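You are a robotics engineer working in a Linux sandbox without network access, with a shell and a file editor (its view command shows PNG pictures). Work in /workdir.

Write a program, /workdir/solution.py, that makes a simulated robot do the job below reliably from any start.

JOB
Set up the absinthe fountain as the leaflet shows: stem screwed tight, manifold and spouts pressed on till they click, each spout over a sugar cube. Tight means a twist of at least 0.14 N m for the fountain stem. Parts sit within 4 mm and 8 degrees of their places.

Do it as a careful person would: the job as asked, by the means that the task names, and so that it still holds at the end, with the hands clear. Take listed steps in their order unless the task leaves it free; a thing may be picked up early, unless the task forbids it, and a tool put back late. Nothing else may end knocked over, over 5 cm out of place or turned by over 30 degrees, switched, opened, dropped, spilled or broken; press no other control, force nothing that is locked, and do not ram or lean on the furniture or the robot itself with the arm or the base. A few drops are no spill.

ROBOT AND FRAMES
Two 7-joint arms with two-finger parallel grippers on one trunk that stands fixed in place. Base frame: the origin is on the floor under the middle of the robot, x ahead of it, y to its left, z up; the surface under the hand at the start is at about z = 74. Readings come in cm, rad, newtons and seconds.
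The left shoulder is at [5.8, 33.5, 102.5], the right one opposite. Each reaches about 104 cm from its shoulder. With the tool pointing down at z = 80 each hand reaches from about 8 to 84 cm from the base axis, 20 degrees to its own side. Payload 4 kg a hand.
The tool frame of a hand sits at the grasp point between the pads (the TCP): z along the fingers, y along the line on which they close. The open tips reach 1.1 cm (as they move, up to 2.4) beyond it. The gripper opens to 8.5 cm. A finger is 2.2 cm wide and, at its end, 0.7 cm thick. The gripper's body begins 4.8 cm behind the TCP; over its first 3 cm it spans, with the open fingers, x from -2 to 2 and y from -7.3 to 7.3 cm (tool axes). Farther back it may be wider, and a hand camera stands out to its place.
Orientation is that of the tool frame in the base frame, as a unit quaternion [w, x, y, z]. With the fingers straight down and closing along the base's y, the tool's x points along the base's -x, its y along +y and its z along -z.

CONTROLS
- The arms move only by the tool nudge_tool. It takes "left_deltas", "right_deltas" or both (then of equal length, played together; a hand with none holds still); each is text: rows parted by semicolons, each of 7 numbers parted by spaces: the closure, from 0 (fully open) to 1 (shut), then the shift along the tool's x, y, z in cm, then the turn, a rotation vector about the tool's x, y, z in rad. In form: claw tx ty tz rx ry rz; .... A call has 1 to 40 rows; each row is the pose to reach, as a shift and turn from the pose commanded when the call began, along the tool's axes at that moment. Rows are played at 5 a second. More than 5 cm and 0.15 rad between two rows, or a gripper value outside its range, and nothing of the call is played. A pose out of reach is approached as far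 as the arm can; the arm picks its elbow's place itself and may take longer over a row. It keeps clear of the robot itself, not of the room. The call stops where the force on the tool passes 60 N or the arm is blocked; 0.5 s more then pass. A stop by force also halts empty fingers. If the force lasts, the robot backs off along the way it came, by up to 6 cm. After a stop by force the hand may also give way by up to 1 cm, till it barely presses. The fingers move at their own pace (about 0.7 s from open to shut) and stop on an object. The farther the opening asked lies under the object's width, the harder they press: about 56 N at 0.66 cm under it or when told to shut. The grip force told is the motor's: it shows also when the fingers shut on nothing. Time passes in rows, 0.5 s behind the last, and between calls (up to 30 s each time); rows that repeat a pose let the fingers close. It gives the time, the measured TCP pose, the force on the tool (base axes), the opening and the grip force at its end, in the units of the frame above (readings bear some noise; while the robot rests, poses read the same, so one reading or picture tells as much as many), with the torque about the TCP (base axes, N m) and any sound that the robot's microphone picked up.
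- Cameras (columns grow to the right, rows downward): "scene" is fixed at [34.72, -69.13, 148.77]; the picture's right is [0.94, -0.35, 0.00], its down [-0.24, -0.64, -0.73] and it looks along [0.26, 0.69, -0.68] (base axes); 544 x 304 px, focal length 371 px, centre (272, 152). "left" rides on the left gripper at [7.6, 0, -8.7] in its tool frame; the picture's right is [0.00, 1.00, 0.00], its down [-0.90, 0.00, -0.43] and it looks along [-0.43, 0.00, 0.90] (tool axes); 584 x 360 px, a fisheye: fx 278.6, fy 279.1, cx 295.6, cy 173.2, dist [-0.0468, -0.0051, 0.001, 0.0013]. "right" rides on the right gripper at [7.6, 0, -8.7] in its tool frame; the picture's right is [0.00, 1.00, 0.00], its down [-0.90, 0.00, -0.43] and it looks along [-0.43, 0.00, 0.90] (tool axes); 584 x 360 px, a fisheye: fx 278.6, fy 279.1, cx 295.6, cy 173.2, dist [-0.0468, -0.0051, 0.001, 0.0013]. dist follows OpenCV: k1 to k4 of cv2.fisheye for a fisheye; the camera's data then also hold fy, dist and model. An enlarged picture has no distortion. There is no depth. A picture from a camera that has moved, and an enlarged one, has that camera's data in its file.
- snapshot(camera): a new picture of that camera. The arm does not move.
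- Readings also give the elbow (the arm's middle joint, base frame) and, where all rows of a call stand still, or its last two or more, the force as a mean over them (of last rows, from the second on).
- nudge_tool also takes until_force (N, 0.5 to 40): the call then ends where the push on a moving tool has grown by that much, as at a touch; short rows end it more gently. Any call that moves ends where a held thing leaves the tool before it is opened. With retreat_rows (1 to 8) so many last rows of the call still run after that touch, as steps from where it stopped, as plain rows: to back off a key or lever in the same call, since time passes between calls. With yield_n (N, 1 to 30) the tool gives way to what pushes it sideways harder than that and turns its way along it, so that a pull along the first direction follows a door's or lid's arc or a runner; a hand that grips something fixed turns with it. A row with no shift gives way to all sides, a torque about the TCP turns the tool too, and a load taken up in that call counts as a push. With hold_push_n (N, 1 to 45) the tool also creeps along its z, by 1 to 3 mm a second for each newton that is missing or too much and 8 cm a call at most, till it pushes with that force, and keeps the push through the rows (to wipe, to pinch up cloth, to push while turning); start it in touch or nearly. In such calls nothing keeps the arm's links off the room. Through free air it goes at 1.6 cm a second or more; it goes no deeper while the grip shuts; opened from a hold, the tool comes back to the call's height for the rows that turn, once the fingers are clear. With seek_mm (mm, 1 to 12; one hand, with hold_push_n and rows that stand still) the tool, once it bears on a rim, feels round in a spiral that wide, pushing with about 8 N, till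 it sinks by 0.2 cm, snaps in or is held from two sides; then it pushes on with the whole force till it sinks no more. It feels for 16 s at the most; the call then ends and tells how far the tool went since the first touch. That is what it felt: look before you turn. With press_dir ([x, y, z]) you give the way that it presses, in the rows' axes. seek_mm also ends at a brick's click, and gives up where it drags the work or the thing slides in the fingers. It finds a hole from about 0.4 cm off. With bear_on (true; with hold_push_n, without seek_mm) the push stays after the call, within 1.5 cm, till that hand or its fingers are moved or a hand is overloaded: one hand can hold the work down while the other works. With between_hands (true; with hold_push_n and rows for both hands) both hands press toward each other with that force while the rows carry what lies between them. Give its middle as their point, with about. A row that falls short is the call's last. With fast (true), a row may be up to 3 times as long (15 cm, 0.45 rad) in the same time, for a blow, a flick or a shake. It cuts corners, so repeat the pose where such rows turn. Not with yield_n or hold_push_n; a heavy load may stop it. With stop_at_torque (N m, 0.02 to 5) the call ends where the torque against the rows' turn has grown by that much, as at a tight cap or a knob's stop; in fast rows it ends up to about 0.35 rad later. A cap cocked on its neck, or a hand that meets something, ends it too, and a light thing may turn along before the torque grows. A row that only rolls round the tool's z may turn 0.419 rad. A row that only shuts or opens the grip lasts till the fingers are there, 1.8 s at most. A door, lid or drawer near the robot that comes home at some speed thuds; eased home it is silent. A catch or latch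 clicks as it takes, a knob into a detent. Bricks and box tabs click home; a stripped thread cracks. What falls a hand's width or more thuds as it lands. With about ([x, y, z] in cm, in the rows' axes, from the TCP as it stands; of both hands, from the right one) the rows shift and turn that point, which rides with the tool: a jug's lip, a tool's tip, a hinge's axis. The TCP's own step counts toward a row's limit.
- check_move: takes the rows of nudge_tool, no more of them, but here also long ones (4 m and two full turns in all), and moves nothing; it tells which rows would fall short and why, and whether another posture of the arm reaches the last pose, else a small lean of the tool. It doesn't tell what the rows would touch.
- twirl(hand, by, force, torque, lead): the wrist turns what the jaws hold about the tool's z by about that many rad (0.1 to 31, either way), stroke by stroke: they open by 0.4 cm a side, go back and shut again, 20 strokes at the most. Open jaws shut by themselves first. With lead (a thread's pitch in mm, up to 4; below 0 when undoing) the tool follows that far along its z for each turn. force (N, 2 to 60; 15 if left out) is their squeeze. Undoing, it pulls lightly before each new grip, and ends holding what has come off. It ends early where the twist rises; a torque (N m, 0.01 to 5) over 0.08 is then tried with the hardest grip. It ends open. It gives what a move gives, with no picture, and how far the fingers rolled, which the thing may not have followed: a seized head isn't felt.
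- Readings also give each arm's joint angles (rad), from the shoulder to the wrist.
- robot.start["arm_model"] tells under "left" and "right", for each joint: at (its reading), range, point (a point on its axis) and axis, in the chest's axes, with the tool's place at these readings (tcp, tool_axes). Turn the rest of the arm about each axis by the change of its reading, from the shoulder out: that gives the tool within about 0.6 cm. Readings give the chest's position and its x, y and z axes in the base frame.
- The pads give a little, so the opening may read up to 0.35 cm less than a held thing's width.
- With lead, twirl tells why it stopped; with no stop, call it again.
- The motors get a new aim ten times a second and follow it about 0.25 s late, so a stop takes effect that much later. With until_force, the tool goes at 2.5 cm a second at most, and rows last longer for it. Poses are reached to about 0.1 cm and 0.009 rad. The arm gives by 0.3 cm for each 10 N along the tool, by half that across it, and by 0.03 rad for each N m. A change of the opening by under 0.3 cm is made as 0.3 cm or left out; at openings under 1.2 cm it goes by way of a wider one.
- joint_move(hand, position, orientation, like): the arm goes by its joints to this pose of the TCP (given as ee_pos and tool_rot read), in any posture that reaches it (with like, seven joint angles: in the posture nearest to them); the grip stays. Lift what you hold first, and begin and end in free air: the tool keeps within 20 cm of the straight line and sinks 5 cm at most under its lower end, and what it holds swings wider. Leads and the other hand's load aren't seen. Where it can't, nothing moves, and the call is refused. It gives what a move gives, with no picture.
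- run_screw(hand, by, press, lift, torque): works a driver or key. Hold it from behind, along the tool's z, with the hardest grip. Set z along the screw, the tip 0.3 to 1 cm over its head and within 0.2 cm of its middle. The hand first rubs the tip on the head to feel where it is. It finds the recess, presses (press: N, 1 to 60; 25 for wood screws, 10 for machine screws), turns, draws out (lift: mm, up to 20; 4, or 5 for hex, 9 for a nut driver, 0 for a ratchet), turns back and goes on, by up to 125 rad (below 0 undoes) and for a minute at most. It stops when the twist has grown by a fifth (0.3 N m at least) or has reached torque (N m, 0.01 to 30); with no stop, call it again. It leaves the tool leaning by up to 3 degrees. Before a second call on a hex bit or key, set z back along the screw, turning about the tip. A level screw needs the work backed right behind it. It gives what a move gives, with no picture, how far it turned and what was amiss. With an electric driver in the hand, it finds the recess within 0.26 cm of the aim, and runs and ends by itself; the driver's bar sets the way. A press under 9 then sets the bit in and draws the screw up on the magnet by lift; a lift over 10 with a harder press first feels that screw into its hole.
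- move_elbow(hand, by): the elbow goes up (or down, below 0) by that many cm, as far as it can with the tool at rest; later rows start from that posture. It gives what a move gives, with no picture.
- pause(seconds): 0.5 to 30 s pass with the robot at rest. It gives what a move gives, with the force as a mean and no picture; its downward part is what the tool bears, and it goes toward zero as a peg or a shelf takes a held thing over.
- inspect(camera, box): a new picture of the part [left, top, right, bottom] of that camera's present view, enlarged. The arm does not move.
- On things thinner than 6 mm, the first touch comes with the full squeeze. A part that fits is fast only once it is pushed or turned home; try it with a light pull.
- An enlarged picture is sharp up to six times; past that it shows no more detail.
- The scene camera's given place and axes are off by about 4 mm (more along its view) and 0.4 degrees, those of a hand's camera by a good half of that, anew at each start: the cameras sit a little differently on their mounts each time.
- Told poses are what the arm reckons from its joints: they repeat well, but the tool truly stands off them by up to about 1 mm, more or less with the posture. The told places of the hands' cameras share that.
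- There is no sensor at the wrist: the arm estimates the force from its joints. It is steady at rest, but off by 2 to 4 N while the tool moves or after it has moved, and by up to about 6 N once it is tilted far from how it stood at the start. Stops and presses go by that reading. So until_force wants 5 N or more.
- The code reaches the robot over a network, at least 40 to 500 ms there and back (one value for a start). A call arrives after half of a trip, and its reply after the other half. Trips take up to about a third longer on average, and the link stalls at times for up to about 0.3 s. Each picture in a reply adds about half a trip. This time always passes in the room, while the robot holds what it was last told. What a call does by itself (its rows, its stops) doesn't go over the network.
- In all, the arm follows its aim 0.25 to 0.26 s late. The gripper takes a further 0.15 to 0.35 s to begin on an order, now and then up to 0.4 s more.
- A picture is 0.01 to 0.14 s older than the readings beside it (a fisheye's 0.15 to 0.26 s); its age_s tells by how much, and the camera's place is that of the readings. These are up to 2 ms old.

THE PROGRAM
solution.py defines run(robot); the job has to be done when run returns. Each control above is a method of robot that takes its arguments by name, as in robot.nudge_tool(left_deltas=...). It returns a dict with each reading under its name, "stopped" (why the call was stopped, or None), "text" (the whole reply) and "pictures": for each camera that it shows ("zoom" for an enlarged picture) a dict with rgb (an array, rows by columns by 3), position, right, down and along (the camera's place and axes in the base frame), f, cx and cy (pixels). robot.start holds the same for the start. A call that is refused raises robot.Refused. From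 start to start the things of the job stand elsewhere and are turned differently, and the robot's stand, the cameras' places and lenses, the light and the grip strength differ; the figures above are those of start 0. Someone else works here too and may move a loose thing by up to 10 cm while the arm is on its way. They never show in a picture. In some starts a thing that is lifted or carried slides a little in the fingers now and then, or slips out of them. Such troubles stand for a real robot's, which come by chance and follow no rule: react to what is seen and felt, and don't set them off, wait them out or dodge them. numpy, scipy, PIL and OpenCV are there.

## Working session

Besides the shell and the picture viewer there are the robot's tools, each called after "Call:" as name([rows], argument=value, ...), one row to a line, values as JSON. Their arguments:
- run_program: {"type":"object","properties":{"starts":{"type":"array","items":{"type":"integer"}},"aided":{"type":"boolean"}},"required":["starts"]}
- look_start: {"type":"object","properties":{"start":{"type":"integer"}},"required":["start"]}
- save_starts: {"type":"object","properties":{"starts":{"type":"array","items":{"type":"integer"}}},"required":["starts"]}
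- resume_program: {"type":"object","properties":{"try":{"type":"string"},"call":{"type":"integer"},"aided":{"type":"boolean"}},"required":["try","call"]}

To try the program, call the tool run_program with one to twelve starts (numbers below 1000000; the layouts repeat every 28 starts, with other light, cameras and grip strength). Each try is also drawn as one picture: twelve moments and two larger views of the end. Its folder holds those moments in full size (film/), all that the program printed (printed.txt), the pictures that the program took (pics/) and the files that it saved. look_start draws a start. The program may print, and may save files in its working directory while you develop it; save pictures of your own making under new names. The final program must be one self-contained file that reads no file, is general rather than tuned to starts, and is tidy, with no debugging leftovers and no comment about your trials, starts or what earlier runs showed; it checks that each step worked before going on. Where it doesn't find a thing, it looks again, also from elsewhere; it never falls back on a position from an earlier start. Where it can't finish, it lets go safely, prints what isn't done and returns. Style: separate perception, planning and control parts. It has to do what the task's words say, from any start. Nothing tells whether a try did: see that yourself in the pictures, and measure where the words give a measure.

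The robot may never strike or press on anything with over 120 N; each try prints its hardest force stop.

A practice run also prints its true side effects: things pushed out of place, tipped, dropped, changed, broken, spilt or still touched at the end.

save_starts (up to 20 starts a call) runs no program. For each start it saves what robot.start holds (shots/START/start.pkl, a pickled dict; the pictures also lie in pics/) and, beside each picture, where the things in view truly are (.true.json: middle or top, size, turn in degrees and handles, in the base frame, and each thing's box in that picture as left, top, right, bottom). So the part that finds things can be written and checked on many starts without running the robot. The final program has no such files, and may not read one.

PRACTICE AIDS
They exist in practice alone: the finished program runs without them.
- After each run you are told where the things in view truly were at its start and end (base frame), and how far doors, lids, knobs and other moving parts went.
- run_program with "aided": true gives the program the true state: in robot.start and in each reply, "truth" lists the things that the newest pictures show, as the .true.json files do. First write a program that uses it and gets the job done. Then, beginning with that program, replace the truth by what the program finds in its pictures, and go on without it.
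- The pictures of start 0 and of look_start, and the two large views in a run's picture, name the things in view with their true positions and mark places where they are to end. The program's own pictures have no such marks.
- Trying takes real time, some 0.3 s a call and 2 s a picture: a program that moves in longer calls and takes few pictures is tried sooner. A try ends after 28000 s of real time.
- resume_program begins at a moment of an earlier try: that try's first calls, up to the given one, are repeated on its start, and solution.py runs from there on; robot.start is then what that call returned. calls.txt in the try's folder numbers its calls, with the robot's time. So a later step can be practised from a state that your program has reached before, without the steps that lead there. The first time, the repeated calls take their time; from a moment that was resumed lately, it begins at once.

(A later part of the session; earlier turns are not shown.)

```bash
cd /workdir && cat src/00_head.py src/10_shapes.py
```

```text
"""Sets up the absinthe fountain in the order of its leaflet.

The file has five parts: the shapes of the things, perception (edge models
fitted to the hand cameras' pictures), planning (kinematics, clearance, grasps),
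control (the hands) and the job itself.  Lengths are in cm, angles in rad,
forces in N; a pose is a 4 x 4 matrix in the robot's base frame.
"""
import contextlib
import copy
import itertools
from collections import Counter
from dataclasses import dataclass
from functools import cached_property

import cv2
import numpy as np
from scipy import ndimage, optimize
from scipy.spatial import cKDTree
from scipy.spatial.transform import Rotation

TABLE = 74.0


class Trouble(Exception):
    """A step did not go as it should; the message says how."""


class Refusal(Trouble):
    """The robot would not begin a move."""


class Lost(Trouble):
    """A thing is not where it was thought to be; it is marked to be looked for."""

    def __init__(self, thing, message):
        super().__init__(message)
        thing.missed = True


# ----------------------------------------------------------------- geometry

def shift(x=0.0, y=0.0, z=0.0):
    pose = np.eye(4)
    pose[:3, 3] = x, y, z
    return pose


def turn(x=0.0, y=0.0, z=0.0):
    """The pose of a rotation vector."""
    pose = np.eye(4)
    pose[:3, :3] = cv2.Rodrigues(np.array([x, y, z], float))[0]
    return pose


def inverse(pose):
    return np.linalg.inv(pose)


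def apply(pose, points):
    return np.asarray(points, float) @ pose[:3, :3].T + pose[:3, 3]


def lifted(pose, height):
    return shift(z=height) @ pose


def rotation_vector(pose):
    return Rotation.from_matrix(pose[:3, :3]).as_rotvec()


def yaw_of(pose):
    return np.arctan2(pose[1, 0], pose[0, 0])


def tilt_of(pose):
    return np.arccos(np.clip(pose[2, 2], -1, 1))


def distance(a, b):
    return np.linalg.norm(a[:3, 3] - b[:3, 3])


def height_over(a, b):
    return a[2, 3] - b[2, 3]


def unit(vectors):
    return vectors / (np.linalg.norm(vectors, axis=-1, keepdims=True) + 1e-12)


def around(count):
    return np.arange(count) * 2 * np.pi / count


UP = np.array([0.0, 0.0, 1.0])
DOWN = turn(y=np.pi)


# ------------------------------------------------------------------- shapes

def spread_along(corners, spacing):
    """Points along a polyline, with its direction at each."""
    points, directions = [], []
    for a, b in zip(corners[:-1], corners[1:]):
        count = max(1, round(np.linalg.norm(b - a) / spacing))
        points.append(a + np.outer((np.arange(count) + 0.5) / count, b - a))
        directions.append(np.tile(unit(b - a), (count, 1)))
    return np.vstack(points), np.vstack(directions)


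def circle(radius, z, spacing):
    """Points on a level circle, with their outward directions."""
    angles = around(max(8, round(2 * np.pi * radius / spacing)))
    outward = np.c_[np.cos(angles), np.sin(angles), 0 * angles]
    return radius * outward + [0, 0, z], outward


def within(polygon, x, y):
    inside = np.zeros(x.shape, bool)
    for (x0, y0), (x1, y1) in zip(polygon, np.roll(polygon, -1, axis=0)):
        if y0 != y1:
            inside ^= ((y0 > y) != (y1 > y)) & (x < x0 + (y - y0) * (x1 - x0) / (y1 - y0))
    return inside


class Lathe:
    """A solid of revolution; its profile (r, z) runs up the outside and down the inside."""

    def __init__(self, profile, colour, frame=np.eye(4)):
        self.profile, self.colour, self.frame = np.array(profile, float), colour, frame

    def contains(self, points):
        return within(self.profile, np.hypot(points[..., 0], points[..., 1]), points[..., 2])

    def skin(self, spacing):
        """Points of the surface and their normals."""
        rings = []
        for (r, z), (dr, dz) in zip(*spread_along(self.profile, spacing)):
            points, outward = circle(r, z, spacing)
            rings.append((points, dz * outward - [0, 0, dr]))
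        return [np.vstack(column) for column in zip(*rings)]

    def edges(self, eye, spacing):
        """Creases and outline as seen from `eye`: points, tangents and normals."""
        found = []
        sides = unit(np.diff(self.profile, axis=0))
        for (r, z), before, after in zip(self.profile[1:], sides, sides[1:]):
            if before @ after < 0.8:
                points, outward = circle(r, z, spacing)
                dr, dz = unit(before + after)
                found.append((points, np.cross(UP, outward), dz * outward - [0, 0, dr]))
        places, sides = spread_along(self.profile, spacing)
        (r, z), (dr, dz) = places.T, sides.T
        cosine = (r + dr * (eye[2] - z) / np.maximum(dz, 1e-6)) / (np.hypot(*eye[:2]) + 1e-6)
        grazed = (np.abs(cosine) < 1) & (dz > 0.2)
        for sign in (-1, 1):
            angle = np.arctan2(eye[1], eye[0]) + sign * np.arccos(np.clip(cosine, -1, 1))
            outward = np.c_[np.cos(angle), np.sin(angle), 0 * angle]
            points = r[:, None] * outward + np.outer(z, UP)
            normals = dz[:, None] * outward - np.outer(dr, UP)
            found.append((points[grazed], unit(np.cross(normals, eye - points))[grazed], normals[grazed]))
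        return [np.vstack(column) for column in zip(*found)]


class Prism:
    """An upright prism; its outline (x, y) runs anticlockwise."""

    def __init__(self, outline, bottom, top, colour, frame=np.eye(4)):
        self.outline, self.bottom, self.top = np.array(outline, float), bottom, top
        self.colour, self.frame = colour, frame
        self.loop = np.c_[np.vstack([self.outline, self.outline[:1]]), np.zeros(len(outline) + 1)]

    def contains(self, points):
        x, y, z = np.moveaxis(points, -1, 0)
        return within(self.outline, x, y) & (z > self.bottom) & (z < self.top)

    def skin(self, spacing):
        low, high = self.outline.min(axis=0), self.outline.max(axis=0)
        x, y = np.meshgrid(*[spread_along(np.array([[a], [b]]), spacing)[0] for a, b in zip(low, high)])
        face = np.c_[x.ravel(), y.ravel(), 0 * x.ravel()][within(self.outline, x, y).ravel()]
        found = [(face + z * UP, 0 * face + side * UP) for z, side in ((self.bottom, -1), (self.top, 1))]
        wall, along = spread_along(self.loop, spacing)
        for z in spread_along(np.array([[self.bottom], [self.top]]), spacing)[0]:
            found.append((wall + z * UP, np.cross(along, UP)))
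        return [np.vstack(column) for column in zip(*found)]

    def edges(self, eye, spacing):
        wall, along = spread_along(self.loop, spacing)
        found = [(wall + z * UP, along, unit(np.cross(along, UP) + side * UP))
                 for z, side in ((self.bottom, -1), (self.top, 1))]
        sides = unit(np.diff(self.loop, axis=0))
        for corner, before, after in zip(self.loop, np.roll(sides, 1, axis=0), sides):
            if before @ after < 0.5:
                points, up = spread_along(corner + np.outer([self.bottom, self.top], UP), spacing)
                found.append((points, up, np.cross(unit(before + after), up)))
        return [np.vstack(column) for column in zip(*found)]


def rod(radius, bottom, top, colour, frame=np.eye(4), bevel=0.04):
    return Lathe([(0, bottom + bevel), (radius - bevel, bottom + bevel), (radius, bottom + 3 * bevel),
                  (radius, top - 3 * bevel), (radius - bevel, top - bevel), (0, top - bevel)], colour, frame)


def pipe(start, end, radius, colour):
    way = np.subtract(end, start)
    slant = np.arctan2(way[0], way[2])
    return Lathe([(radius, 0), (radius, np.linalg.norm(way))], colour, shift(*start) @ turn(y=slant))


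def rectangle(length, width, corner=0.0):
    if not corner:
        return np.array([(1, -1), (1, 1), (-1, 1), (-1, -1)]) * [length / 2, width / 2]
    return [(x + corner * np.cos(angle), y + corner * np.sin(angle))
            for k, (x, y) in enumerate(rectangle(length - 2 * corner, width - 2 * corner))
            for angle in (k - 1 + np.linspace(0, 1, 6)) * np.pi / 2]


class Kind:
    """The shape that things of one kind share.

    `rests` are the poses in which such a thing stays put at the origin of a level
    surface, the usual one first; `period` is the turn about its own z after
    which it looks the same (0 for a round thing); `marks` are circles (r, z)
    that show on it besides its edges.
    """

    def __init__(self, name, solids, rests=(np.eye(4),), period=0.0, marks=()):
        self.name, self.solids, self.rests, self.period, self.marks = name, solids, rests, period, marks
        self.surface = np.vstack([apply(solid.frame, solid.skin(0.6)[0]) for solid in solids])
        low, high = self.surface.min(axis=0), self.surface.max(axis=0)
        self.middle = (low + high) / 2
        self.radius = np.linalg.norm(self.surface - self.middle, axis=1).max()
        self.spacing = 0.08 + 0.03 * self.radius
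        self.least_score = 0.42 if solids[0].colour == 'grey' else 0.33

    def seen(self, points, normals, eye):
        """Which of these points of its own the shape does not hide from `eye`."""
        reach = np.r_[0, np.geomspace(0.08, min(2 * self.radius, 12), 36)]
        rays = (points + 0.05 * normals)[:, None] + unit(eye - points)[:, None] * reach[:, None]
        hidden = np.zeros(len(points), bool)
        for solid in self.solids:
            if solid.colour != 'clear':
                hidden |= solid.contains(apply(inverse(solid.frame), rays)).any(axis=1)
        return ~hidden

    def edges(self, pose, eye):
        """The edges that show from `eye`: points, tangents and weights, in the base frame."""
        eye = apply(inverse(pose), eye)
        found = []
        for solid in self.solids:
            points, tangents, normals = solid.edges(apply(inverse(solid.frame), eye), self.spacing)
            axes = solid.frame[:3, :3].T
            weights = np.full(len(points), 0.25 if solid.colour == 'clear' else 1.0)
            if solid.colour == 'grey':
                # Metal that does not face upward mirrors the table and hardly shows against it.
                weights = np.interp(normals @ axes @ pose[2, :3], [-0.3, 0.4], [0.25, 1.0])
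            found.append(np.c_[apply(solid.frame, points), tangents @ axes, normals @ axes, weights])
        for radius, z in self.marks:
            points, outward = circle(radius, z, self.spacing)
            found.append(np.c_[points, np.cross(UP, outward), 0 * points + UP, np.ones(len(points))])
        found = np.vstack(found)
        found = found[self.seen(found[:, :3], found[:, 6:9], eye)]
        return apply(pose, found[:, :3]), found[:, 3:6] @ pose[:3, :3].T, found[:, 9]

    def patches(self, pose, eye):
        """Points of the faces that show from `eye`, by their colour."""
        eye, found = apply(inverse(pose), eye), {}
        for solid in self.solids:
            if solid.colour != 'clear':
                points, normals = solid.skin(2.5 * self.spacing)
                points, normals = apply(solid.frame, points), normals @ solid.frame[:3, :3].T
                facing = np.sum(normals * unit(eye - points), axis=1) > 0.55
                if solid.colour == 'grey':
                    facing &= normals @ pose[2, :3] > 0.7
                points = points[facing][self.seen(points[facing], normals[facing], eye)]
                found.setdefault(solid.colour, []).append(apply(pose, points))
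        return {colour: np.vstack(points) for colour, points in found.items()}


def lying(height, middle, slope=0.0):
    """The rest of a round thing on its side: the point `middle` of its axis is at `height`."""
    return shift(z=height) @ turn(y=np.pi / 2 + slope) @ shift(z=-middle)


RING_OFFSET, SOCKET_OFFSET, SOCKET_TOP, VALVE_OFFSET, BLOCK_TOP = 9.7, 3.4, 2.62, 3.62, 2.0

BASE = Kind('base', [
    Prism(rectangle(27.7, 9.4, 3.5), 0, 1.2, 'grey'),
    Lathe([(2.88, 1.2), (2.88, 1.5), (1.9, 1.8), (0, 1.8)], 'grey'),
    rod(0.44, 1.8, 2.65, 'gold'),
    *[Lathe([(3.06, 1.2), (3.06, 1.88), (2.7, 1.88), (2.7, 1.2)], 'grey', shift(x=side * RING_OFFSET))
      for side in (-1, 1)]], period=np.pi)
STEM = Kind('stem', [
    Lathe([(0, 0), (1.8, 0), (1.8, 1.4), (1.1, 2.2), (0.9, 3.0), (1.3, 4.2), (1.3, 6.5), (0.85, 7.5),
           (0.8, 9.8), (1.38, 10.7), (1.38, 11.2), (0, 11.2)], 'grey'),
    rod(0.6, 11.2, 12.4, 'gold')], rests=[lying(1.58, 6.2, 0.042), np.eye(4)])
GLASS = Kind('glass', [
    Lathe([(0, 0), (2.6, 0), (2.6, 0.25), (0.8, 0.4), (0.7, 1.4), (1.4, 2.2), (1.65, 3.2), (1.2, 4.0),
           (2.0, 5.2), (2.54, 6.9), (2.8, 8.4), (2.8, 8.8)], 'clear')],
    rests=[np.eye(4), lying(2.7, 4.4, -0.023)],
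    marks=[(2.81, 8.8), (2.6, 8.8), (2.76, 8.38), (2.2, 5.84), (2.56, 6.9), (1.28, 4.12)])
GRILLE = Kind('grille', [
    Lathe([(0, 0), (2.45, 0), (2.45, 0.7), (2.86, 0.7), (2.86, 1.7), (2.74, 1.7), (2.7, 1.04), (2.26, 0.86),
           (0, 0.76)], 'grey')], rests=[np.eye(4), shift(z=1.7) @ DOWN], marks=[(2.26, 0.88)])
CUBE = Kind('cube', [Prism(rectangle(1.58, 1.58), 0.05, 1.55, 'white')], period=np.pi / 2)
MANIFOLD = Kind('manifold', [
    Lathe([(0, 0), (1.15, 0), (1.15, 2.1), (2.39, 2.1), (2.39, 5.0), (2.05, 5.0), (2.0, 2.7), (0, 2.7)], 'grey'),
    *[Lathe([(0, 0.4), (0.83, 0.4), (0.83, SOCKET_TOP), (0.48, SOCKET_TOP), (0.48, 1.0), (0, 1.0)], 'grey',
            shift(x=side * SOCKET_OFFSET)) for side in (-1, 1)]], period=np.pi)
SPOUT = Kind('spout', [
    rod(0.4, -1.45, 0, 'gold'),
    Lathe([(0, 0.04), (0.68, 0.04), (0.68, 1.14), (0.6, 1.26), (0, 1.26)], 'gold'),
    Lathe([(0, 0), (0.75, 0), (0.75, 1.35), (0, 1.43)], 'gold', shift(x=VALVE_OFFSET)),
    Prism(rectangle(1.51, 0.24), 1.45, 2.42, 'gold', shift(x=VALVE_OFFSET)),
    Lathe([(0.33 * np.sin(angle), -0.33 * np.cos(angle)) for angle in np.linspace(0, np.pi, 7)], 'gold',
          shift(6.4, 0, -0.13) @ turn(x=np.pi / 2)),
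    *[pipe(a, b, 0.33, 'gold') for a, b in itertools.pairwise(
        [(0.7, 0, 0.65), (5.62, 0, 0.65), (6.01, 0, 0.55), (6.3, 0, 0.26), (6.4, 0, -0.13), (6.4, 0, -1.1)])]],
    rests=[shift(z=0.75) @ turn(x=side * np.pi / 2) @ shift(-3.125, 0, -0.475) for side in (1, -1)],
    period=2 * np.pi)
SEAL = Kind('seal', [
    Lathe([(1.6, 0), (2.0, 0), (2.0, 2.5), (2.4, 2.5), (2.4, 3.0), (1.65, 3.0), (1.56, 2.72), (1.6, 0)], 'red')],
    rests=[np.eye(4), lying(2.2, 1.5, -0.197), shift(z=3.0) @ DOWN])
GLOBE = Kind('globe', [
    Lathe([(0, 0), (1.4, 0), (1.4, 2.1), (3.0, 2.6), (4.2, 3.8), (4.7, 5.5), (4.4, 7.4), (3.5, 8.9),
           (2.8, 9.45), (2.8, 11.0)], 'clear')],
    marks=[(2.82, 11.0), (2.56, 11.0), (2.5, 9.64)])
LID = Kind('lid', [
    Lathe([(0, 0), (2.4, 0), (2.4, 0.8), (2.9, 0.8), (2.9, 1.1), (1.8, 1.7), (0.45, 2.1), (0.45, 2.8),
           (0.9, 2.8), (0.9, 3.7), (0.5, 4.0), (0, 4.1)], 'grey')])
BLOCK = Kind('block', [
    Prism(rectangle(15, 4.4), 0, BLOCK_TOP, 'wood', shift(y=1.2)),
    *[Prism(rectangle(1.6, 2.4), 0, 1.6, 'wood', shift(side * 5.8, -2.2)) for side in (-1, 1)]],
    period=2 * np.pi)
LEAFLET = Kind('leaflet', [
    Prism(rectangle(42, 29.7), -0.3, 0, 'white', shift(y=-9.65) @ turn(x=1.1) @ shift(y=14.85))], period=2 * np.pi)


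@dataclass(eq=False)
class Thing:
    """One thing in the room; it is `fitted` as part of the fountain and `missed` if not seen where it should be."""
    kind: Kind
    pose: np.ndarray
    fitted: bool = False
    missed: bool = False

    @property
    def middle(self):
        return apply(self.pose, self.kind.middle)

    @property
    def top(self):
        return np.array([*self.middle[:2], self.surface()[:, 2].max() - 0.8])

    def surface(self):
        return apply(self.pose, self.kind.surface)

    def covers(self, point):
        """Whether a point lies within the thing's outline as seen from above."""
        return np.linalg.norm(self.surface()[:, :2] - point[:2], axis=1).min() < 0.6
```

```bash
cd /workdir && cat src/20_see.py src/30_plan.py
```

```text
# --------------------------------------------------------------- perception

COLOURS = ('grey', 'gold', 'red', 'wood', 'white')
COLOUR_SHARE = 0.35
CAMERA_MOUNT = np.array([[0.0, -0.9021, -0.4315, 7.6],
                         [1.0, 0.0, 0.0, 0.0],
                         [0.0, -0.4315, 0.9021, -8.7],
                         [0.0, 0.0, 0.0, 1.0]])


def ramp(value, zero, one):
    return np.clip((value - zero) / (one - zero), 0, 1)


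def colour_maps(rgb):
    """How well each pixel fits each of COLOURS."""
    rgb = cv2.GaussianBlur(rgb.astype(np.float32), (0, 0), 0.7)
    red, green, blue = np.moveaxis(np.log(rgb + 12), -1, 0)
    warm, greenish = red - green, 2 * green - red - blue
    grey = ramp(greenish, 0.25, 0.12) * ramp(warm, 0.24, 0.16) * ramp(warm, -0.14, -0.05)
    maps = {'grey': grey,
            'gold': ramp(greenish, 0.1, 0.25) * ramp(warm, -0.05, 0.05),
            'red': ramp(greenish, -0.08, -0.2) * ramp(warm, 0.25, 0.4),
            'wood': ramp(greenish, 0.15, 0.06) * ramp(warm, 0.1, 0.17) * ramp(warm, 0.5, 0.4),
            'white': grey * ramp(warm, 0.18, 0.1) * ramp(rgb[..., 1], 110, 190)}
    return [maps[colour] for colour in COLOURS]


def edge_map(rgb, valid, blur):
    """Thin edges as their strength times the cosine and sine of twice their direction."""
    roots = np.sqrt(rgb.astype(np.float32) + 10)
    roots = cv2.GaussianBlur(2.2 * roots - 1.2 * roots.mean(axis=2, keepdims=True), (0, 0), blur)
    dx, dy = cv2.Sobel(roots, -1, 1, 0) / 8, cv2.Sobel(roots, -1, 0, 1) / 8
    doubled = np.sum(dx * dx - dy * dy + 2j * dx * dy, axis=2)
    size, angle = np.sqrt(np.abs(doubled)), np.angle(doubled) / 2
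    rows, columns = np.indices(size.shape, np.float32)
    ridge = valid.copy()
    for side in (-1, 1):
        ridge &= size >= cv2.remap(size, columns + side * np.cos(angle), rows + side * np.sin(angle), cv2.INTER_LINEAR)
    noise = np.median(size[valid]) + 0.01 if valid.any() else 1.0
    strength = np.maximum(size - 1.8 * noise, 0)
    strength *= ridge / (strength + 2.0 * noise) / np.maximum(np.abs(np.cos(angle)), np.abs(np.sin(angle)))
    return -np.dstack([strength * np.cos(2 * angle), strength * np.sin(2 * angle)])


def widen(edges, blur):
    """Edges blurred so that a single one keeps its strength."""
    return cv2.GaussianBlur(edges, (0, 0), blur) * np.float32(blur * np.sqrt(2 * np.pi))


class Lens:
    """A camera's projection at the place where it stands."""

    def __init__(self, picture, pose):
        self.pose = pose
        self.focal = np.array([picture['f'], picture.get('fy', picture['f'])])
        self.centre = np.array([picture['cx'], picture['cy']])
        self.distortion = picture['dist'] if picture.get('model') == 'fisheye' else None
        self.size = np.array(picture['rgb'].shape[1::-1])

    @property
    def eye(self):
        return self.pose[:3, 3]

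    def project(self, points):
        local = (np.asarray(points) - self.eye) @ self.pose[:3, :3]
        if self.distortion is None:
            return self.centre + self.focal * local[..., :2] / np.maximum(local[..., 2:], 1e-3)
        aside = np.linalg.norm(local[..., :2], axis=-1, keepdims=True) + 1e-9
        angle = np.arctan2(aside, local[..., 2:]).clip(max=1.4)
        bent = angle * np.polyval([*self.distortion[::-1], 1], angle ** 2)
        return self.centre + self.focal * local[..., :2] * bent / aside


def told_pose(picture):
    pose = np.eye(4)
    pose[:3] = np.c_[picture['right'], picture['down'], picture['along'], picture['position']]
    return pose


class View(Lens):
    """A picture of a hand's camera, without what lies behind `covers`, the corners of convex bodies."""

    def __init__(self, picture, tool, mount_error, covers):
        super().__init__(picture, tool @ mount_error @ inverse(tool) @ told_pose(picture))
        self.rgb, self.tool = np.asarray(picture['rgb']), tool
        valid = np.zeros(self.rgb.shape[:2], np.uint8)
        valid[3:-3, 3:-3] = 1
        if self.distortion is not None:
            cv2.circle(valid, self.centre.astype(int).tolist(), int(self.focal[0] * 0.97) + 100, 0, 200)
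        for points in covers:
            if np.all((points - self.eye) @ self.pose[:3, 2] > 0.5):
                cv2.fillConvexPoly(valid, cv2.convexHull(self.project(points).clip(-9999, 9999).astype(np.int32)), 0)
        self.valid = valid > 0

    @cached_property
    def edges(self):
        return edge_map(self.rgb, self.valid, 1.2 if self.distortion is None else 0.8)

    @cached_property
    def colours(self):
        return dict(zip(COLOURS, colour_maps(self.rgb)))

    def index(self, pixels):
        """Where these pixels lie in a flattened picture; those outside go to its rim."""
        pixels = (pixels + 0.5).clip(0, self.size - 1).astype(np.int32)
        return pixels[..., 1] * self.size[0] + pixels[..., 0]

    def shows(self, points):
        return self.valid.ravel()[self.index(self.project(points))]


def nudged(pose, pivot, change):
    """A pose shifted along and turned about the axes of the frame `pivot`."""
    return pivot @ shift(*change[:3]) @ turn(*change[3:]) @ inverse(pivot) @ pose


def match(kind, pose, view, pivot, changes):
    """How well a view shows the shape at each of some small changes of a pose, and on how much of it."""
    def pixels(points):
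        local = apply(inverse(pivot), points)
        motions = [0 * local + axis for axis in np.eye(3)] + [np.cross(axis, local) for axis in np.eye(3)]
        here = view.project(points)
        rates = np.array([view.project(points + 1e-3 * motion @ pivot[:3, :3].T) - here for motion in motions]) * 1e3
        return here.astype(np.float32) + np.tensordot(changes.astype(np.float32), rates.astype(np.float32), 1)

    points, tangents, weights = kind.edges(pose, view.eye)
    shown = view.shows(points)
    if shown.sum() < 10:
        return np.zeros(len(changes)), 0.0
    share = weights[shown].sum() / weights.sum()
    points, tangents, weights = points[shown], tangents[shown], weights[shown]
    along = unit(view.project(points + 0.01 * tangents) - view.project(points))
    places = pixels(points)
    scatter = np.sqrt(np.mean(np.sum((places - places.mean(axis=0)) * along[:, ::-1] * [1, -1], axis=2) ** 2))
    found = widen(view.edges, float(np.clip(0.45 * scatter, 1.2, 12))).reshape(-1, 2)[view.index(places)]
    agreement = found[..., 0] * (along[:, 0] ** 2 - along[:, 1] ** 2) + found[..., 1] * 2 * along.prod(axis=1)
    scores = agreement.clip(0, 1) @ weights / weights.sum()
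    tints = []
    for colour, points in kind.patches(pose, view.eye).items():
        points = points[view.shows(points)]
        if len(points):
            tints.append(view.colours[colour].ravel()[view.index(pixels(points))].mean(axis=1))
    if tints:
        scores = (1 - COLOUR_SHARE) * scores + COLOUR_SHARE * np.mean(tints, axis=0)
    return scores, share


def judge(kind, pose, views, pivot=np.eye(4), changes=np.zeros((1, 6))):
    scores, shares = zip(*[match(kind, pose, view, pivot, changes) for view in views])
    return np.array(shares) @ np.array(scores) / max(sum(shares), 0.3)


def fit(kind, pose, views, doubt, pivot=None):
    """The pose near `pose` that the views support best, and its score from 0 to 1.

    `doubt` gives the standard deviations of the shifts along and the turns about the
    axes of `pivot` (upright axes through the thing's middle if left out).  Samples are
    drawn round the best ones so far, on edges that get sharper as they close in.
    """
    pivot = shift(*apply(pose, kind.middle)) if pivot is None else pivot
    doubt = np.array(doubt, float)
    free = np.flatnonzero(doubt)
    random = np.random.default_rng(0)
    mean, covariance = np.zeros(len(free)), np.eye(len(free))
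    for _ in range(5 + len(free)):
        samples = random.multivariate_normal(mean, covariance, 120 * len(free))
        change, changes = np.zeros(6), np.zeros((len(samples), 6))
        change[free], changes[:, free] = mean * doubt[free], (samples - mean) * doubt[free]
        scores = judge(kind, nudged(pose, pivot, change), views, pivot, changes) - 0.003 * np.sum(samples ** 2, axis=1)
        best = samples[np.argsort(-scores)[:len(samples) // 12]]
        mean, covariance = best.mean(axis=0), 1.3 * np.atleast_2d(np.cov(best.T)) + 0.1 * covariance
    change[free] = mean * doubt[free]
    pose = nudged(pose, pivot, change)
    return pose, float(judge(kind, pose, views)[0])


def fit_sparingly(kind, pose, views, doubts, pivot):
    """The fit within the first of ever wider doubts, unless one within a wider doubt is clearly better."""
    best, best_score = pose, -1.0
    for doubt in doubts:
        found, score = fit(kind, pose, views, doubt, pivot)
        if score > best_score + 0.03:
            best, best_score = found, score
    return best, best_score


def resting_doubt(thing, slack):
    """How a thing that rests on a level surface may have moved, by about `slack` at its rim."""
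    has_heading = thing.kind.period or abs(thing.pose[2, 2]) < 0.9
    return [slack, slack, 0, 0, 0, min(0.25, slack / thing.kind.radius) if has_heading else 0]


def estimate_mount_error(views, thing):
    """How a hand's camera sits off its told place, from several views of one upright round thing."""
    kind, top = thing.kind, UP * thing.kind.surface[:, 2].max()
    sightings = []
    for view in views:
        pose, score = fit(kind, thing.pose, [view], resting_doubt(thing, 0.4))
        if score > kind.least_score:
            sightings.append((view, apply(fit(kind, pose, [view], [0.1, 0.1, 0.25, 0, 0, 0])[0], top)))
    if len(sightings) < 5:
        raise Lost(thing, f'there are too few good views of the {kind.name}')

    def error(values):
        return CAMERA_MOUNT @ shift(*values[:3]) @ turn(*values[3:6]) @ inverse(CAMERA_MOUNT)

    def misfit(values):
        terms = [values[:3] / 0.22, values[3:6] / 0.004]
        for view, seen in sightings:
            off = apply(view.tool @ error(values) @ inverse(view.tool), seen) - [*values[6:], TABLE + top[2]]
            ray = unit(seen - view.eye)
            terms.append((off - 0.85 * ray * (off @ ray)) / 0.03)
        return np.concatenate(terms)

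    found = optimize.least_squares(misfit, np.r_[np.zeros(6), thing.pose[:2, 3]],
                                   x_scale=[1, 1, 1, 0.02, 0.02, 0.02, 1, 1])
    if np.sqrt(np.mean(found.fun[6:] ** 2)) > 2.5:
        raise Lost(thing, f'the views of the {kind.name} do not agree')
    return error(found.x)


class Overview:
    """Several views laid over each other on level planes, to search a part of the table."""

    CELL, MARGIN, DIRECTIONS = 0.2, 120, 12

    def __init__(self, views, low, high):
        self.views, self.low = views, np.array(low, float)
        self.shape = np.round((np.array(high) - low) / self.CELL).astype(int)
        self.sheets = [self.rectify(view) for view in views]
        self.planes = {}

    def rectify(self, view):
        """A view's weighted edges and colours on the table round the point under the camera."""
        height = view.eye[2] - TABLE
        half = int(1.25 * height / self.CELL)
        y, x = np.meshgrid(*[np.arange(-half, half + 1) * self.CELL] * 2)
        pixels = view.project(view.eye + np.dstack([x, y, 0 * x - height])).astype(np.float32)
        valid = cv2.remap(view.valid.astype(np.uint8), pixels, None, cv2.INTER_NEAREST) > 0
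        rgb = cv2.remap(view.rgb, pixels, None, cv2.INTER_LINEAR)
        weight = valid * np.maximum((height ** 2 / (height ** 2 + x * x + y * y)) ** 3 - 0.058, 0)
        sheet = np.dstack([widen(edge_map(rgb, valid, 0.7), 1.1), *colour_maps(rgb), np.ones(x.shape)])
        return (sheet * weight[..., None]).astype(np.float32)

    def plane(self, level):
        """Edges by direction, and colours, at `level` half-centimetres over the table (0 to 100)."""
        if level not in self.planes:
            total = 0
            for view, sheet in zip(self.views, self.sheets):
                scale = 1 - level / 2 / (view.eye[2] - TABLE)
                x, y = (view.eye[:2] - self.low) / self.CELL + self.MARGIN - scale * (len(sheet) // 2)
                total = total + cv2.warpAffine(sheet, np.array([[scale, 0, y], [0, scale, x]]),
                                               (self.shape + 2 * self.MARGIN)[::-1].tolist())
            cosine, sine, *colours = np.moveaxis(total[..., :-1] / (total[..., -1:] + 0.02), -1, 0)
            layers = [cosine * np.float32(np.cos(angle)) + sine * np.float32(np.sin(angle))
                      for angle in around(self.DIRECTIONS)]
            self.planes[level] = [(100 * layer.clip(0, 1)).astype(np.uint8) for layer in layers + colours]
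        return self.planes[level]

    def probes(self, kind, rest):
        """Points of a resting shape as seen from above, with tangent, colour (-1 at an edge) and weight."""
        pose, eye = lifted(rest, TABLE), np.array([0.1, 0, 500])
        points, tangents, weights = kind.edges(pose, eye)
        patches = {colour: spots for colour, spots in kind.patches(pose, eye).items() if len(spots)}
        groups = [(points, tangents, -1, weights, 1 - COLOUR_SHARE * bool(patches), 130)]
        groups += [(spots, 0 * spots, COLOURS.index(colour), np.ones(len(spots)), COLOUR_SHARE / len(patches), 40)
                   for colour, spots in patches.items()]
        rows = []
        for points, tangents, colour, weights, share, most in groups:
            usable = np.flatnonzero((points[:, 2] < TABLE + 12) & (np.abs(tangents[:, 2]) < 0.95))
            pick = np.random.default_rng(0).permutation(usable)[:most]
            rows.append(np.c_[points[pick], tangents[pick], np.full(len(pick), colour),
                              share * weights[pick] / weights[pick].sum()])
        return np.vstack(rows)

    def candidates(self, kind, rest):
        """Likely places for a shape at rest, the best first."""
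        period = kind.period if abs(rest[2, 2]) > 0.99 else 2 * np.pi
        yaws = np.arange(0, period + 1e-6, np.clip(0.5 / kind.radius, 0.05, 0.2))
        probes = self.probes(kind, rest)
        best, best_yaw = np.zeros(self.shape, np.float32), np.zeros(self.shape)
        for yaw in yaws:
            score = np.zeros(self.shape, np.float32)
            cells = np.round(apply(turn(z=yaw), probes[:, :3])[:, :2] / self.CELL).astype(int) + self.MARGIN
            for (i, j), (_, _, z, dx, dy, _, colour, weight) in zip(cells, probes):
                direction = round((np.pi / 2 - np.arctan2(dy, dx) - yaw) * self.DIRECTIONS / np.pi) % self.DIRECTIONS
                layer = self.plane(round(2 * (z - TABLE)))[direction if colour < 0 else self.DIRECTIONS + int(colour)]
                score += np.float32(weight / 100) * layer[i:i + self.shape[0], j:j + self.shape[1]]
            best_yaw[score > best] = yaw
            best = np.maximum(best, score)
        peaks = np.argwhere((best == ndimage.maximum_filter(best, 13)) & (best > 0.1))
        return [Thing(kind, shift(*(self.low + cell * self.CELL), TABLE) @ turn(z=best_yaw[tuple(cell)]) @ rest)
                for cell in sorted(peaks, key=lambda cell: -best[tuple(cell)])[:60]]

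    def refine(self, thing):
        """Fits a thing to the three views that show it best, and returns its score."""
        points = thing.surface()[::7]
        views = sorted(self.views, key=lambda view: -view.shows(points).mean() ** 2 / np.linalg.norm(view.eye - thing.middle))
        fits = [fit(thing.kind, thing.pose, [view], resting_doubt(thing, 0.25)) for view in views[:3]]
        thing.pose = max(fits, key=lambda found: found[1])[0]
        return np.mean([score for _, score in fits])

    def identify(self, kind, count, known):
        """Up to `count` things of a kind, at places that the `known` things leave free."""
        def free(thing, others):
            return not any(other.covers(thing.middle) or thing.covers(other.middle) for other in others)

        rests = [(rest, known) for rest in kind.rests]
        for block in [thing for thing in known if thing.kind is BLOCK and kind is CUBE]:
            rests.insert(0, (shift(z=BLOCK_TOP), [thing for thing in known if thing is not block]))
        scored = []
        for rank, (rest, others) in enumerate(rests):
            options = (thing for thing in self.candidates(kind, rest)
                       if free(thing, others) and (others is known or block.covers(thing.middle)))
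            scored += [(self.refine(thing) - 0.1 * bool(rank), thing) for thing in itertools.islice(options, count + 2)]
        found = []
        for score, thing in sorted(scored, key=lambda entry: -entry[0]):
            if score > 0.3 and free(thing, found):
                found.append(thing)
        return found[:count]


# ----------------------------------------------------------------- planning

FULL_GAP = 8.5
BACK, RISE = 8.0, 6.0
LEANS = (0, 0.26, 0.52, 0.7)


def tip_reach(gap):
    """How far the fingertips stand beyond the TCP at an opening."""
    return np.interp(gap, [0, 2, 4, 6, 7.5, FULL_GAP], [2.45, 2.46, 2.28, 1.93, 1.5, 1.13])


def hand_balls(gap):
    """Balls (x, y, z, radius) in the tool frame that cover the hand."""
    tip, half = tip_reach(gap), gap / 2
    finger = [(x, half + out, tip - back, radius) for x in (-0.65, 0, 0.65)
              for out, back, radius in ((0.35, 0.4, 0.45), (0.65, 1.2, 0.7))]
    finger += [(0, half + 0.6, tip - 2.4, 1.15), (0, half + 0.8, tip - 3.8, 1.4), (0, half + 1.9, tip - 5.2, 1.4),
               (0, half * 0.55 + 3.6, -5.8, 1.6), (0, half * 0.25 + 4.9, -7.9, 1.8)]
    body = [(0, 0, -6.6, 2.2), (0, 0, -10.0, 3.9), (8.0, 0, -9.8, 2.2), (5.0, 0, -11.5, 1.8), (-4.2, 0, -10.0, 2.8)]
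    body += [(5.6, y, -15.4, 2.6) for y in (-2.6, 0, 2.6)] + [(0, 0, -back, 4.8) for back in (14, 18, 22, 26, 31)]
    return np.array(finger + [(x, -y, z, r) for x, y, z, r in finger] + body)


def shells(balls):
    """Points all round each ball."""
    return balls[:, None, :3] + balls[:, None, 3:] * unit(np.array(list(itertools.product((-1, 0, 1), repeat=3))))


def finger_shells(gap):
    """Points round the parts of the hand that its own camera sees; the space between the pads stays free."""
    balls = hand_balls(gap)
    balls = balls[balls[:, 2] > -7]
    points, side = shells(balls), np.sign(balls[:, 1:2])
    points[..., 1] += side * np.maximum(0, gap / 2 - side * points[..., 1])
    return points


class Kinematics:
    """An arm as shoulder, elbow and wrist, solved with the elbow up."""

    def __init__(self, model, chest):
        points, axes = np.array(model['point']), np.array(model['axis'])
        corners = np.array([points[1], points[3], points[5], model['tcp']])
        links = np.diff(corners, axis=0)
        self.shoulder = np.array(chest) + [points[0, 0], points[0, 1], points[1, 2]]
        self.lengths = np.linalg.norm(links, axis=1)
        self.signs = np.ones(7)
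        self.signs[0] = np.sign(axes[0, 2])
        self.signs[2::2] = np.sign(np.sum(axes[2::2] * links, axis=1))
        self.limits = np.array(model['range']) + [0.12, -0.12]
        self.flange = np.eye(4)
        self.flange[:3, :3] = np.round(self.forward(model['at'])[0][:3, :3].T @ np.array(model['tool_axes']).T)

    def forward(self, joints):
        """The tool's pose and the places of shoulder, elbow and wrist."""
        q = self.signs * joints
        pose, places = shift(*self.shoulder), []
        for k, length in enumerate(self.lengths):
            places.append(pose[:3, 3])
            pose = pose @ turn(z=q[2 * k]) @ turn(y=q[2 * k + 1]) @ shift(z=length)
        return pose @ turn(z=q[6]) @ self.flange, np.array(places)

    def span(self, bend):
        upper, fore, _ = self.lengths
        return np.sqrt(upper ** 2 + fore ** 2 + 2 * upper * fore * np.cos(bend))

    def wrist(self, pose):
        return pose[:3, 3] - self.lengths[2] * pose[:3, 2] - self.shoulder

    def solve(self, pose):
        """The joint angles for a tool pose, or None where it is out of reach."""
        upper, fore, _ = self.lengths
        wrist = self.wrist(pose)
        cosine = (wrist @ wrist - upper ** 2 - fore ** 2) / (2 * upper * fore)
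        if abs(cosine) >= 1:
            return None
        bend, swing = np.arccos(cosine), np.arctan2(wrist[1], wrist[0])
        lean = np.arctan2(np.hypot(*wrist[:2]), wrist[2]) - np.arctan2(fore * np.sin(bend), upper + fore * cosine)
        rest = (turn(z=swing) @ turn(y=lean + bend)).T @ pose @ self.flange.T
        for flip in (1, -1):
            joints = self.signs * [swing, lean, 0, bend, np.arctan2(flip * rest[1, 2], flip * rest[0, 2]),
                                   flip * np.arccos(np.clip(rest[2, 2], -1, 1)),
                                   np.arctan2(flip * rest[2, 1], -flip * rest[2, 0])]
            if abs(joints[4]) < 2.0 and np.all((joints > self.limits[:, 0]) & (joints < self.limits[:, 1])):
                return joints
        return None

    def shifted(self, joints, way):
        """The posture with the tool shifted by `way`, and drawn in as far as the reach asks."""
        pose = shift(*way) @ self.forward(joints)[0]
        wrist = self.wrist(pose)
        room = np.sqrt(max(self.span(0.4) ** 2 - wrist[2] ** 2, 1.0))
        pose[:2, 3] -= wrist[:2] * max(0.0, 1 - room / np.hypot(*wrist[:2]))
        posture = self.solve(pose)
        return posture if posture is not None and np.abs(posture - joints).max() < 1.5 else None

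    def balls(self, joints, gap, load=None):
        """Balls in the base frame that cover arm, hand and load (points in the tool frame)."""
        pose, (shoulder, elbow, wrist) = self.forward(joints)
        balls = hand_balls(gap)
        if load is not None:
            balls = np.vstack([balls, np.c_[load, np.full(len(load), 0.3)]])
        links = np.vstack([np.linspace(shoulder, elbow, 6)[2:], np.linspace(elbow, wrist, 5)])
        return np.vstack([np.c_[apply(pose, balls[:, :3]), balls[:, 3]], np.c_[links, np.full(len(links), 5.5)]])


class Space:
    """What a hand has to keep clear of: things, the other arm and the table."""

    def __init__(self, things, balls=None, floor=TABLE):
        self.tree = cKDTree(np.vstack([[[0, 0, 0]]] + [thing.surface() for thing in things]))
        self.balls, self.floor = balls, floor

    def with_balls(self, balls):
        other = copy.copy(self)
        other.balls = balls
        return other

    def gaps(self, balls):
        """The room round each ball, the table left aside."""
        room = self.tree.query(balls[:, :3], distance_upper_bound=15)[0].clip(max=15) - balls[:, 3]
        if self.balls is not None:
            apart = np.linalg.norm(balls[:, None, :3] - self.balls[:, :3], axis=2) - self.balls[:, 3]
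            room = np.minimum(room, apart.min(axis=1) - balls[:, 3])
        return room

    def clearance(self, balls):
        return min(self.gaps(balls).min(), (balls[:, 2] - balls[:, 3]).min() - self.floor)

    def hides(self, eye, point, spare):
        """Whether a thing stands in the line of sight, up to `spare` before its end."""
        ray = np.linspace(eye, point - unit(point - eye) * spare, 25)
        return self.gaps(np.c_[ray, np.zeros(len(ray))]).min() < 1.5


def plan_route(arm, start, goal, space, gap, load):
    """The postures to pass on the way to `goal`, each reached by a straight joint move."""
    def room(joints):
        return space.clearance(arm.balls(joints, gap, load))

    ends = [(arm.forward(q)[0][:3, 3], room(q)) for q in (start, goal)]

    def passable(a, b):
        path = np.linspace(a, b, 4 + int(np.abs((b - a) * [4, 4, 2, 3, 1.5, 2, 1]).sum() * 5))
        places = np.array([arm.forward(q)[0][:3, 3] for q in path])
        if places[:, 2].min() < min(places[0, 2], places[-1, 2]) - 3.0:
            return False
        if np.linalg.norm(places - np.linspace(places[0], places[-1], len(path)), axis=1).max() > 14:
            return False
        return all(room(q) >= min([3.0] + [free - 0.3 + 0.2 * np.linalg.norm(place - end) for end, free in ends])
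                   for q, place in zip(path, places))

    def detours():
        """Stops on the way, each as a share of the way and a shift from there: none, overhead ones, then any."""
        yield []
        for height, shares in itertools.product((4, 8, 14, 22, 30), ((0.5,), (0, 1), (0, 0.5, 1), (0, 0.25, 0.5, 0.75, 1))):
            yield [(share, height * UP) for share in shares]
        for ways in np.random.default_rng(0).normal((0, 0, 10), 8, (300, 3, 3)):
            yield zip((0, 0.5, 1), ways)

    for detour in detours():
        stops = [arm.shifted(start + share * (goal - start), way) for share, way in detour]
        route = [start] + [stop for stop in stops if stop is not None] + [goal]
        if all(passable(a, b) for a, b in itertools.pairwise(route)):
            return route[1:]
    return None
```

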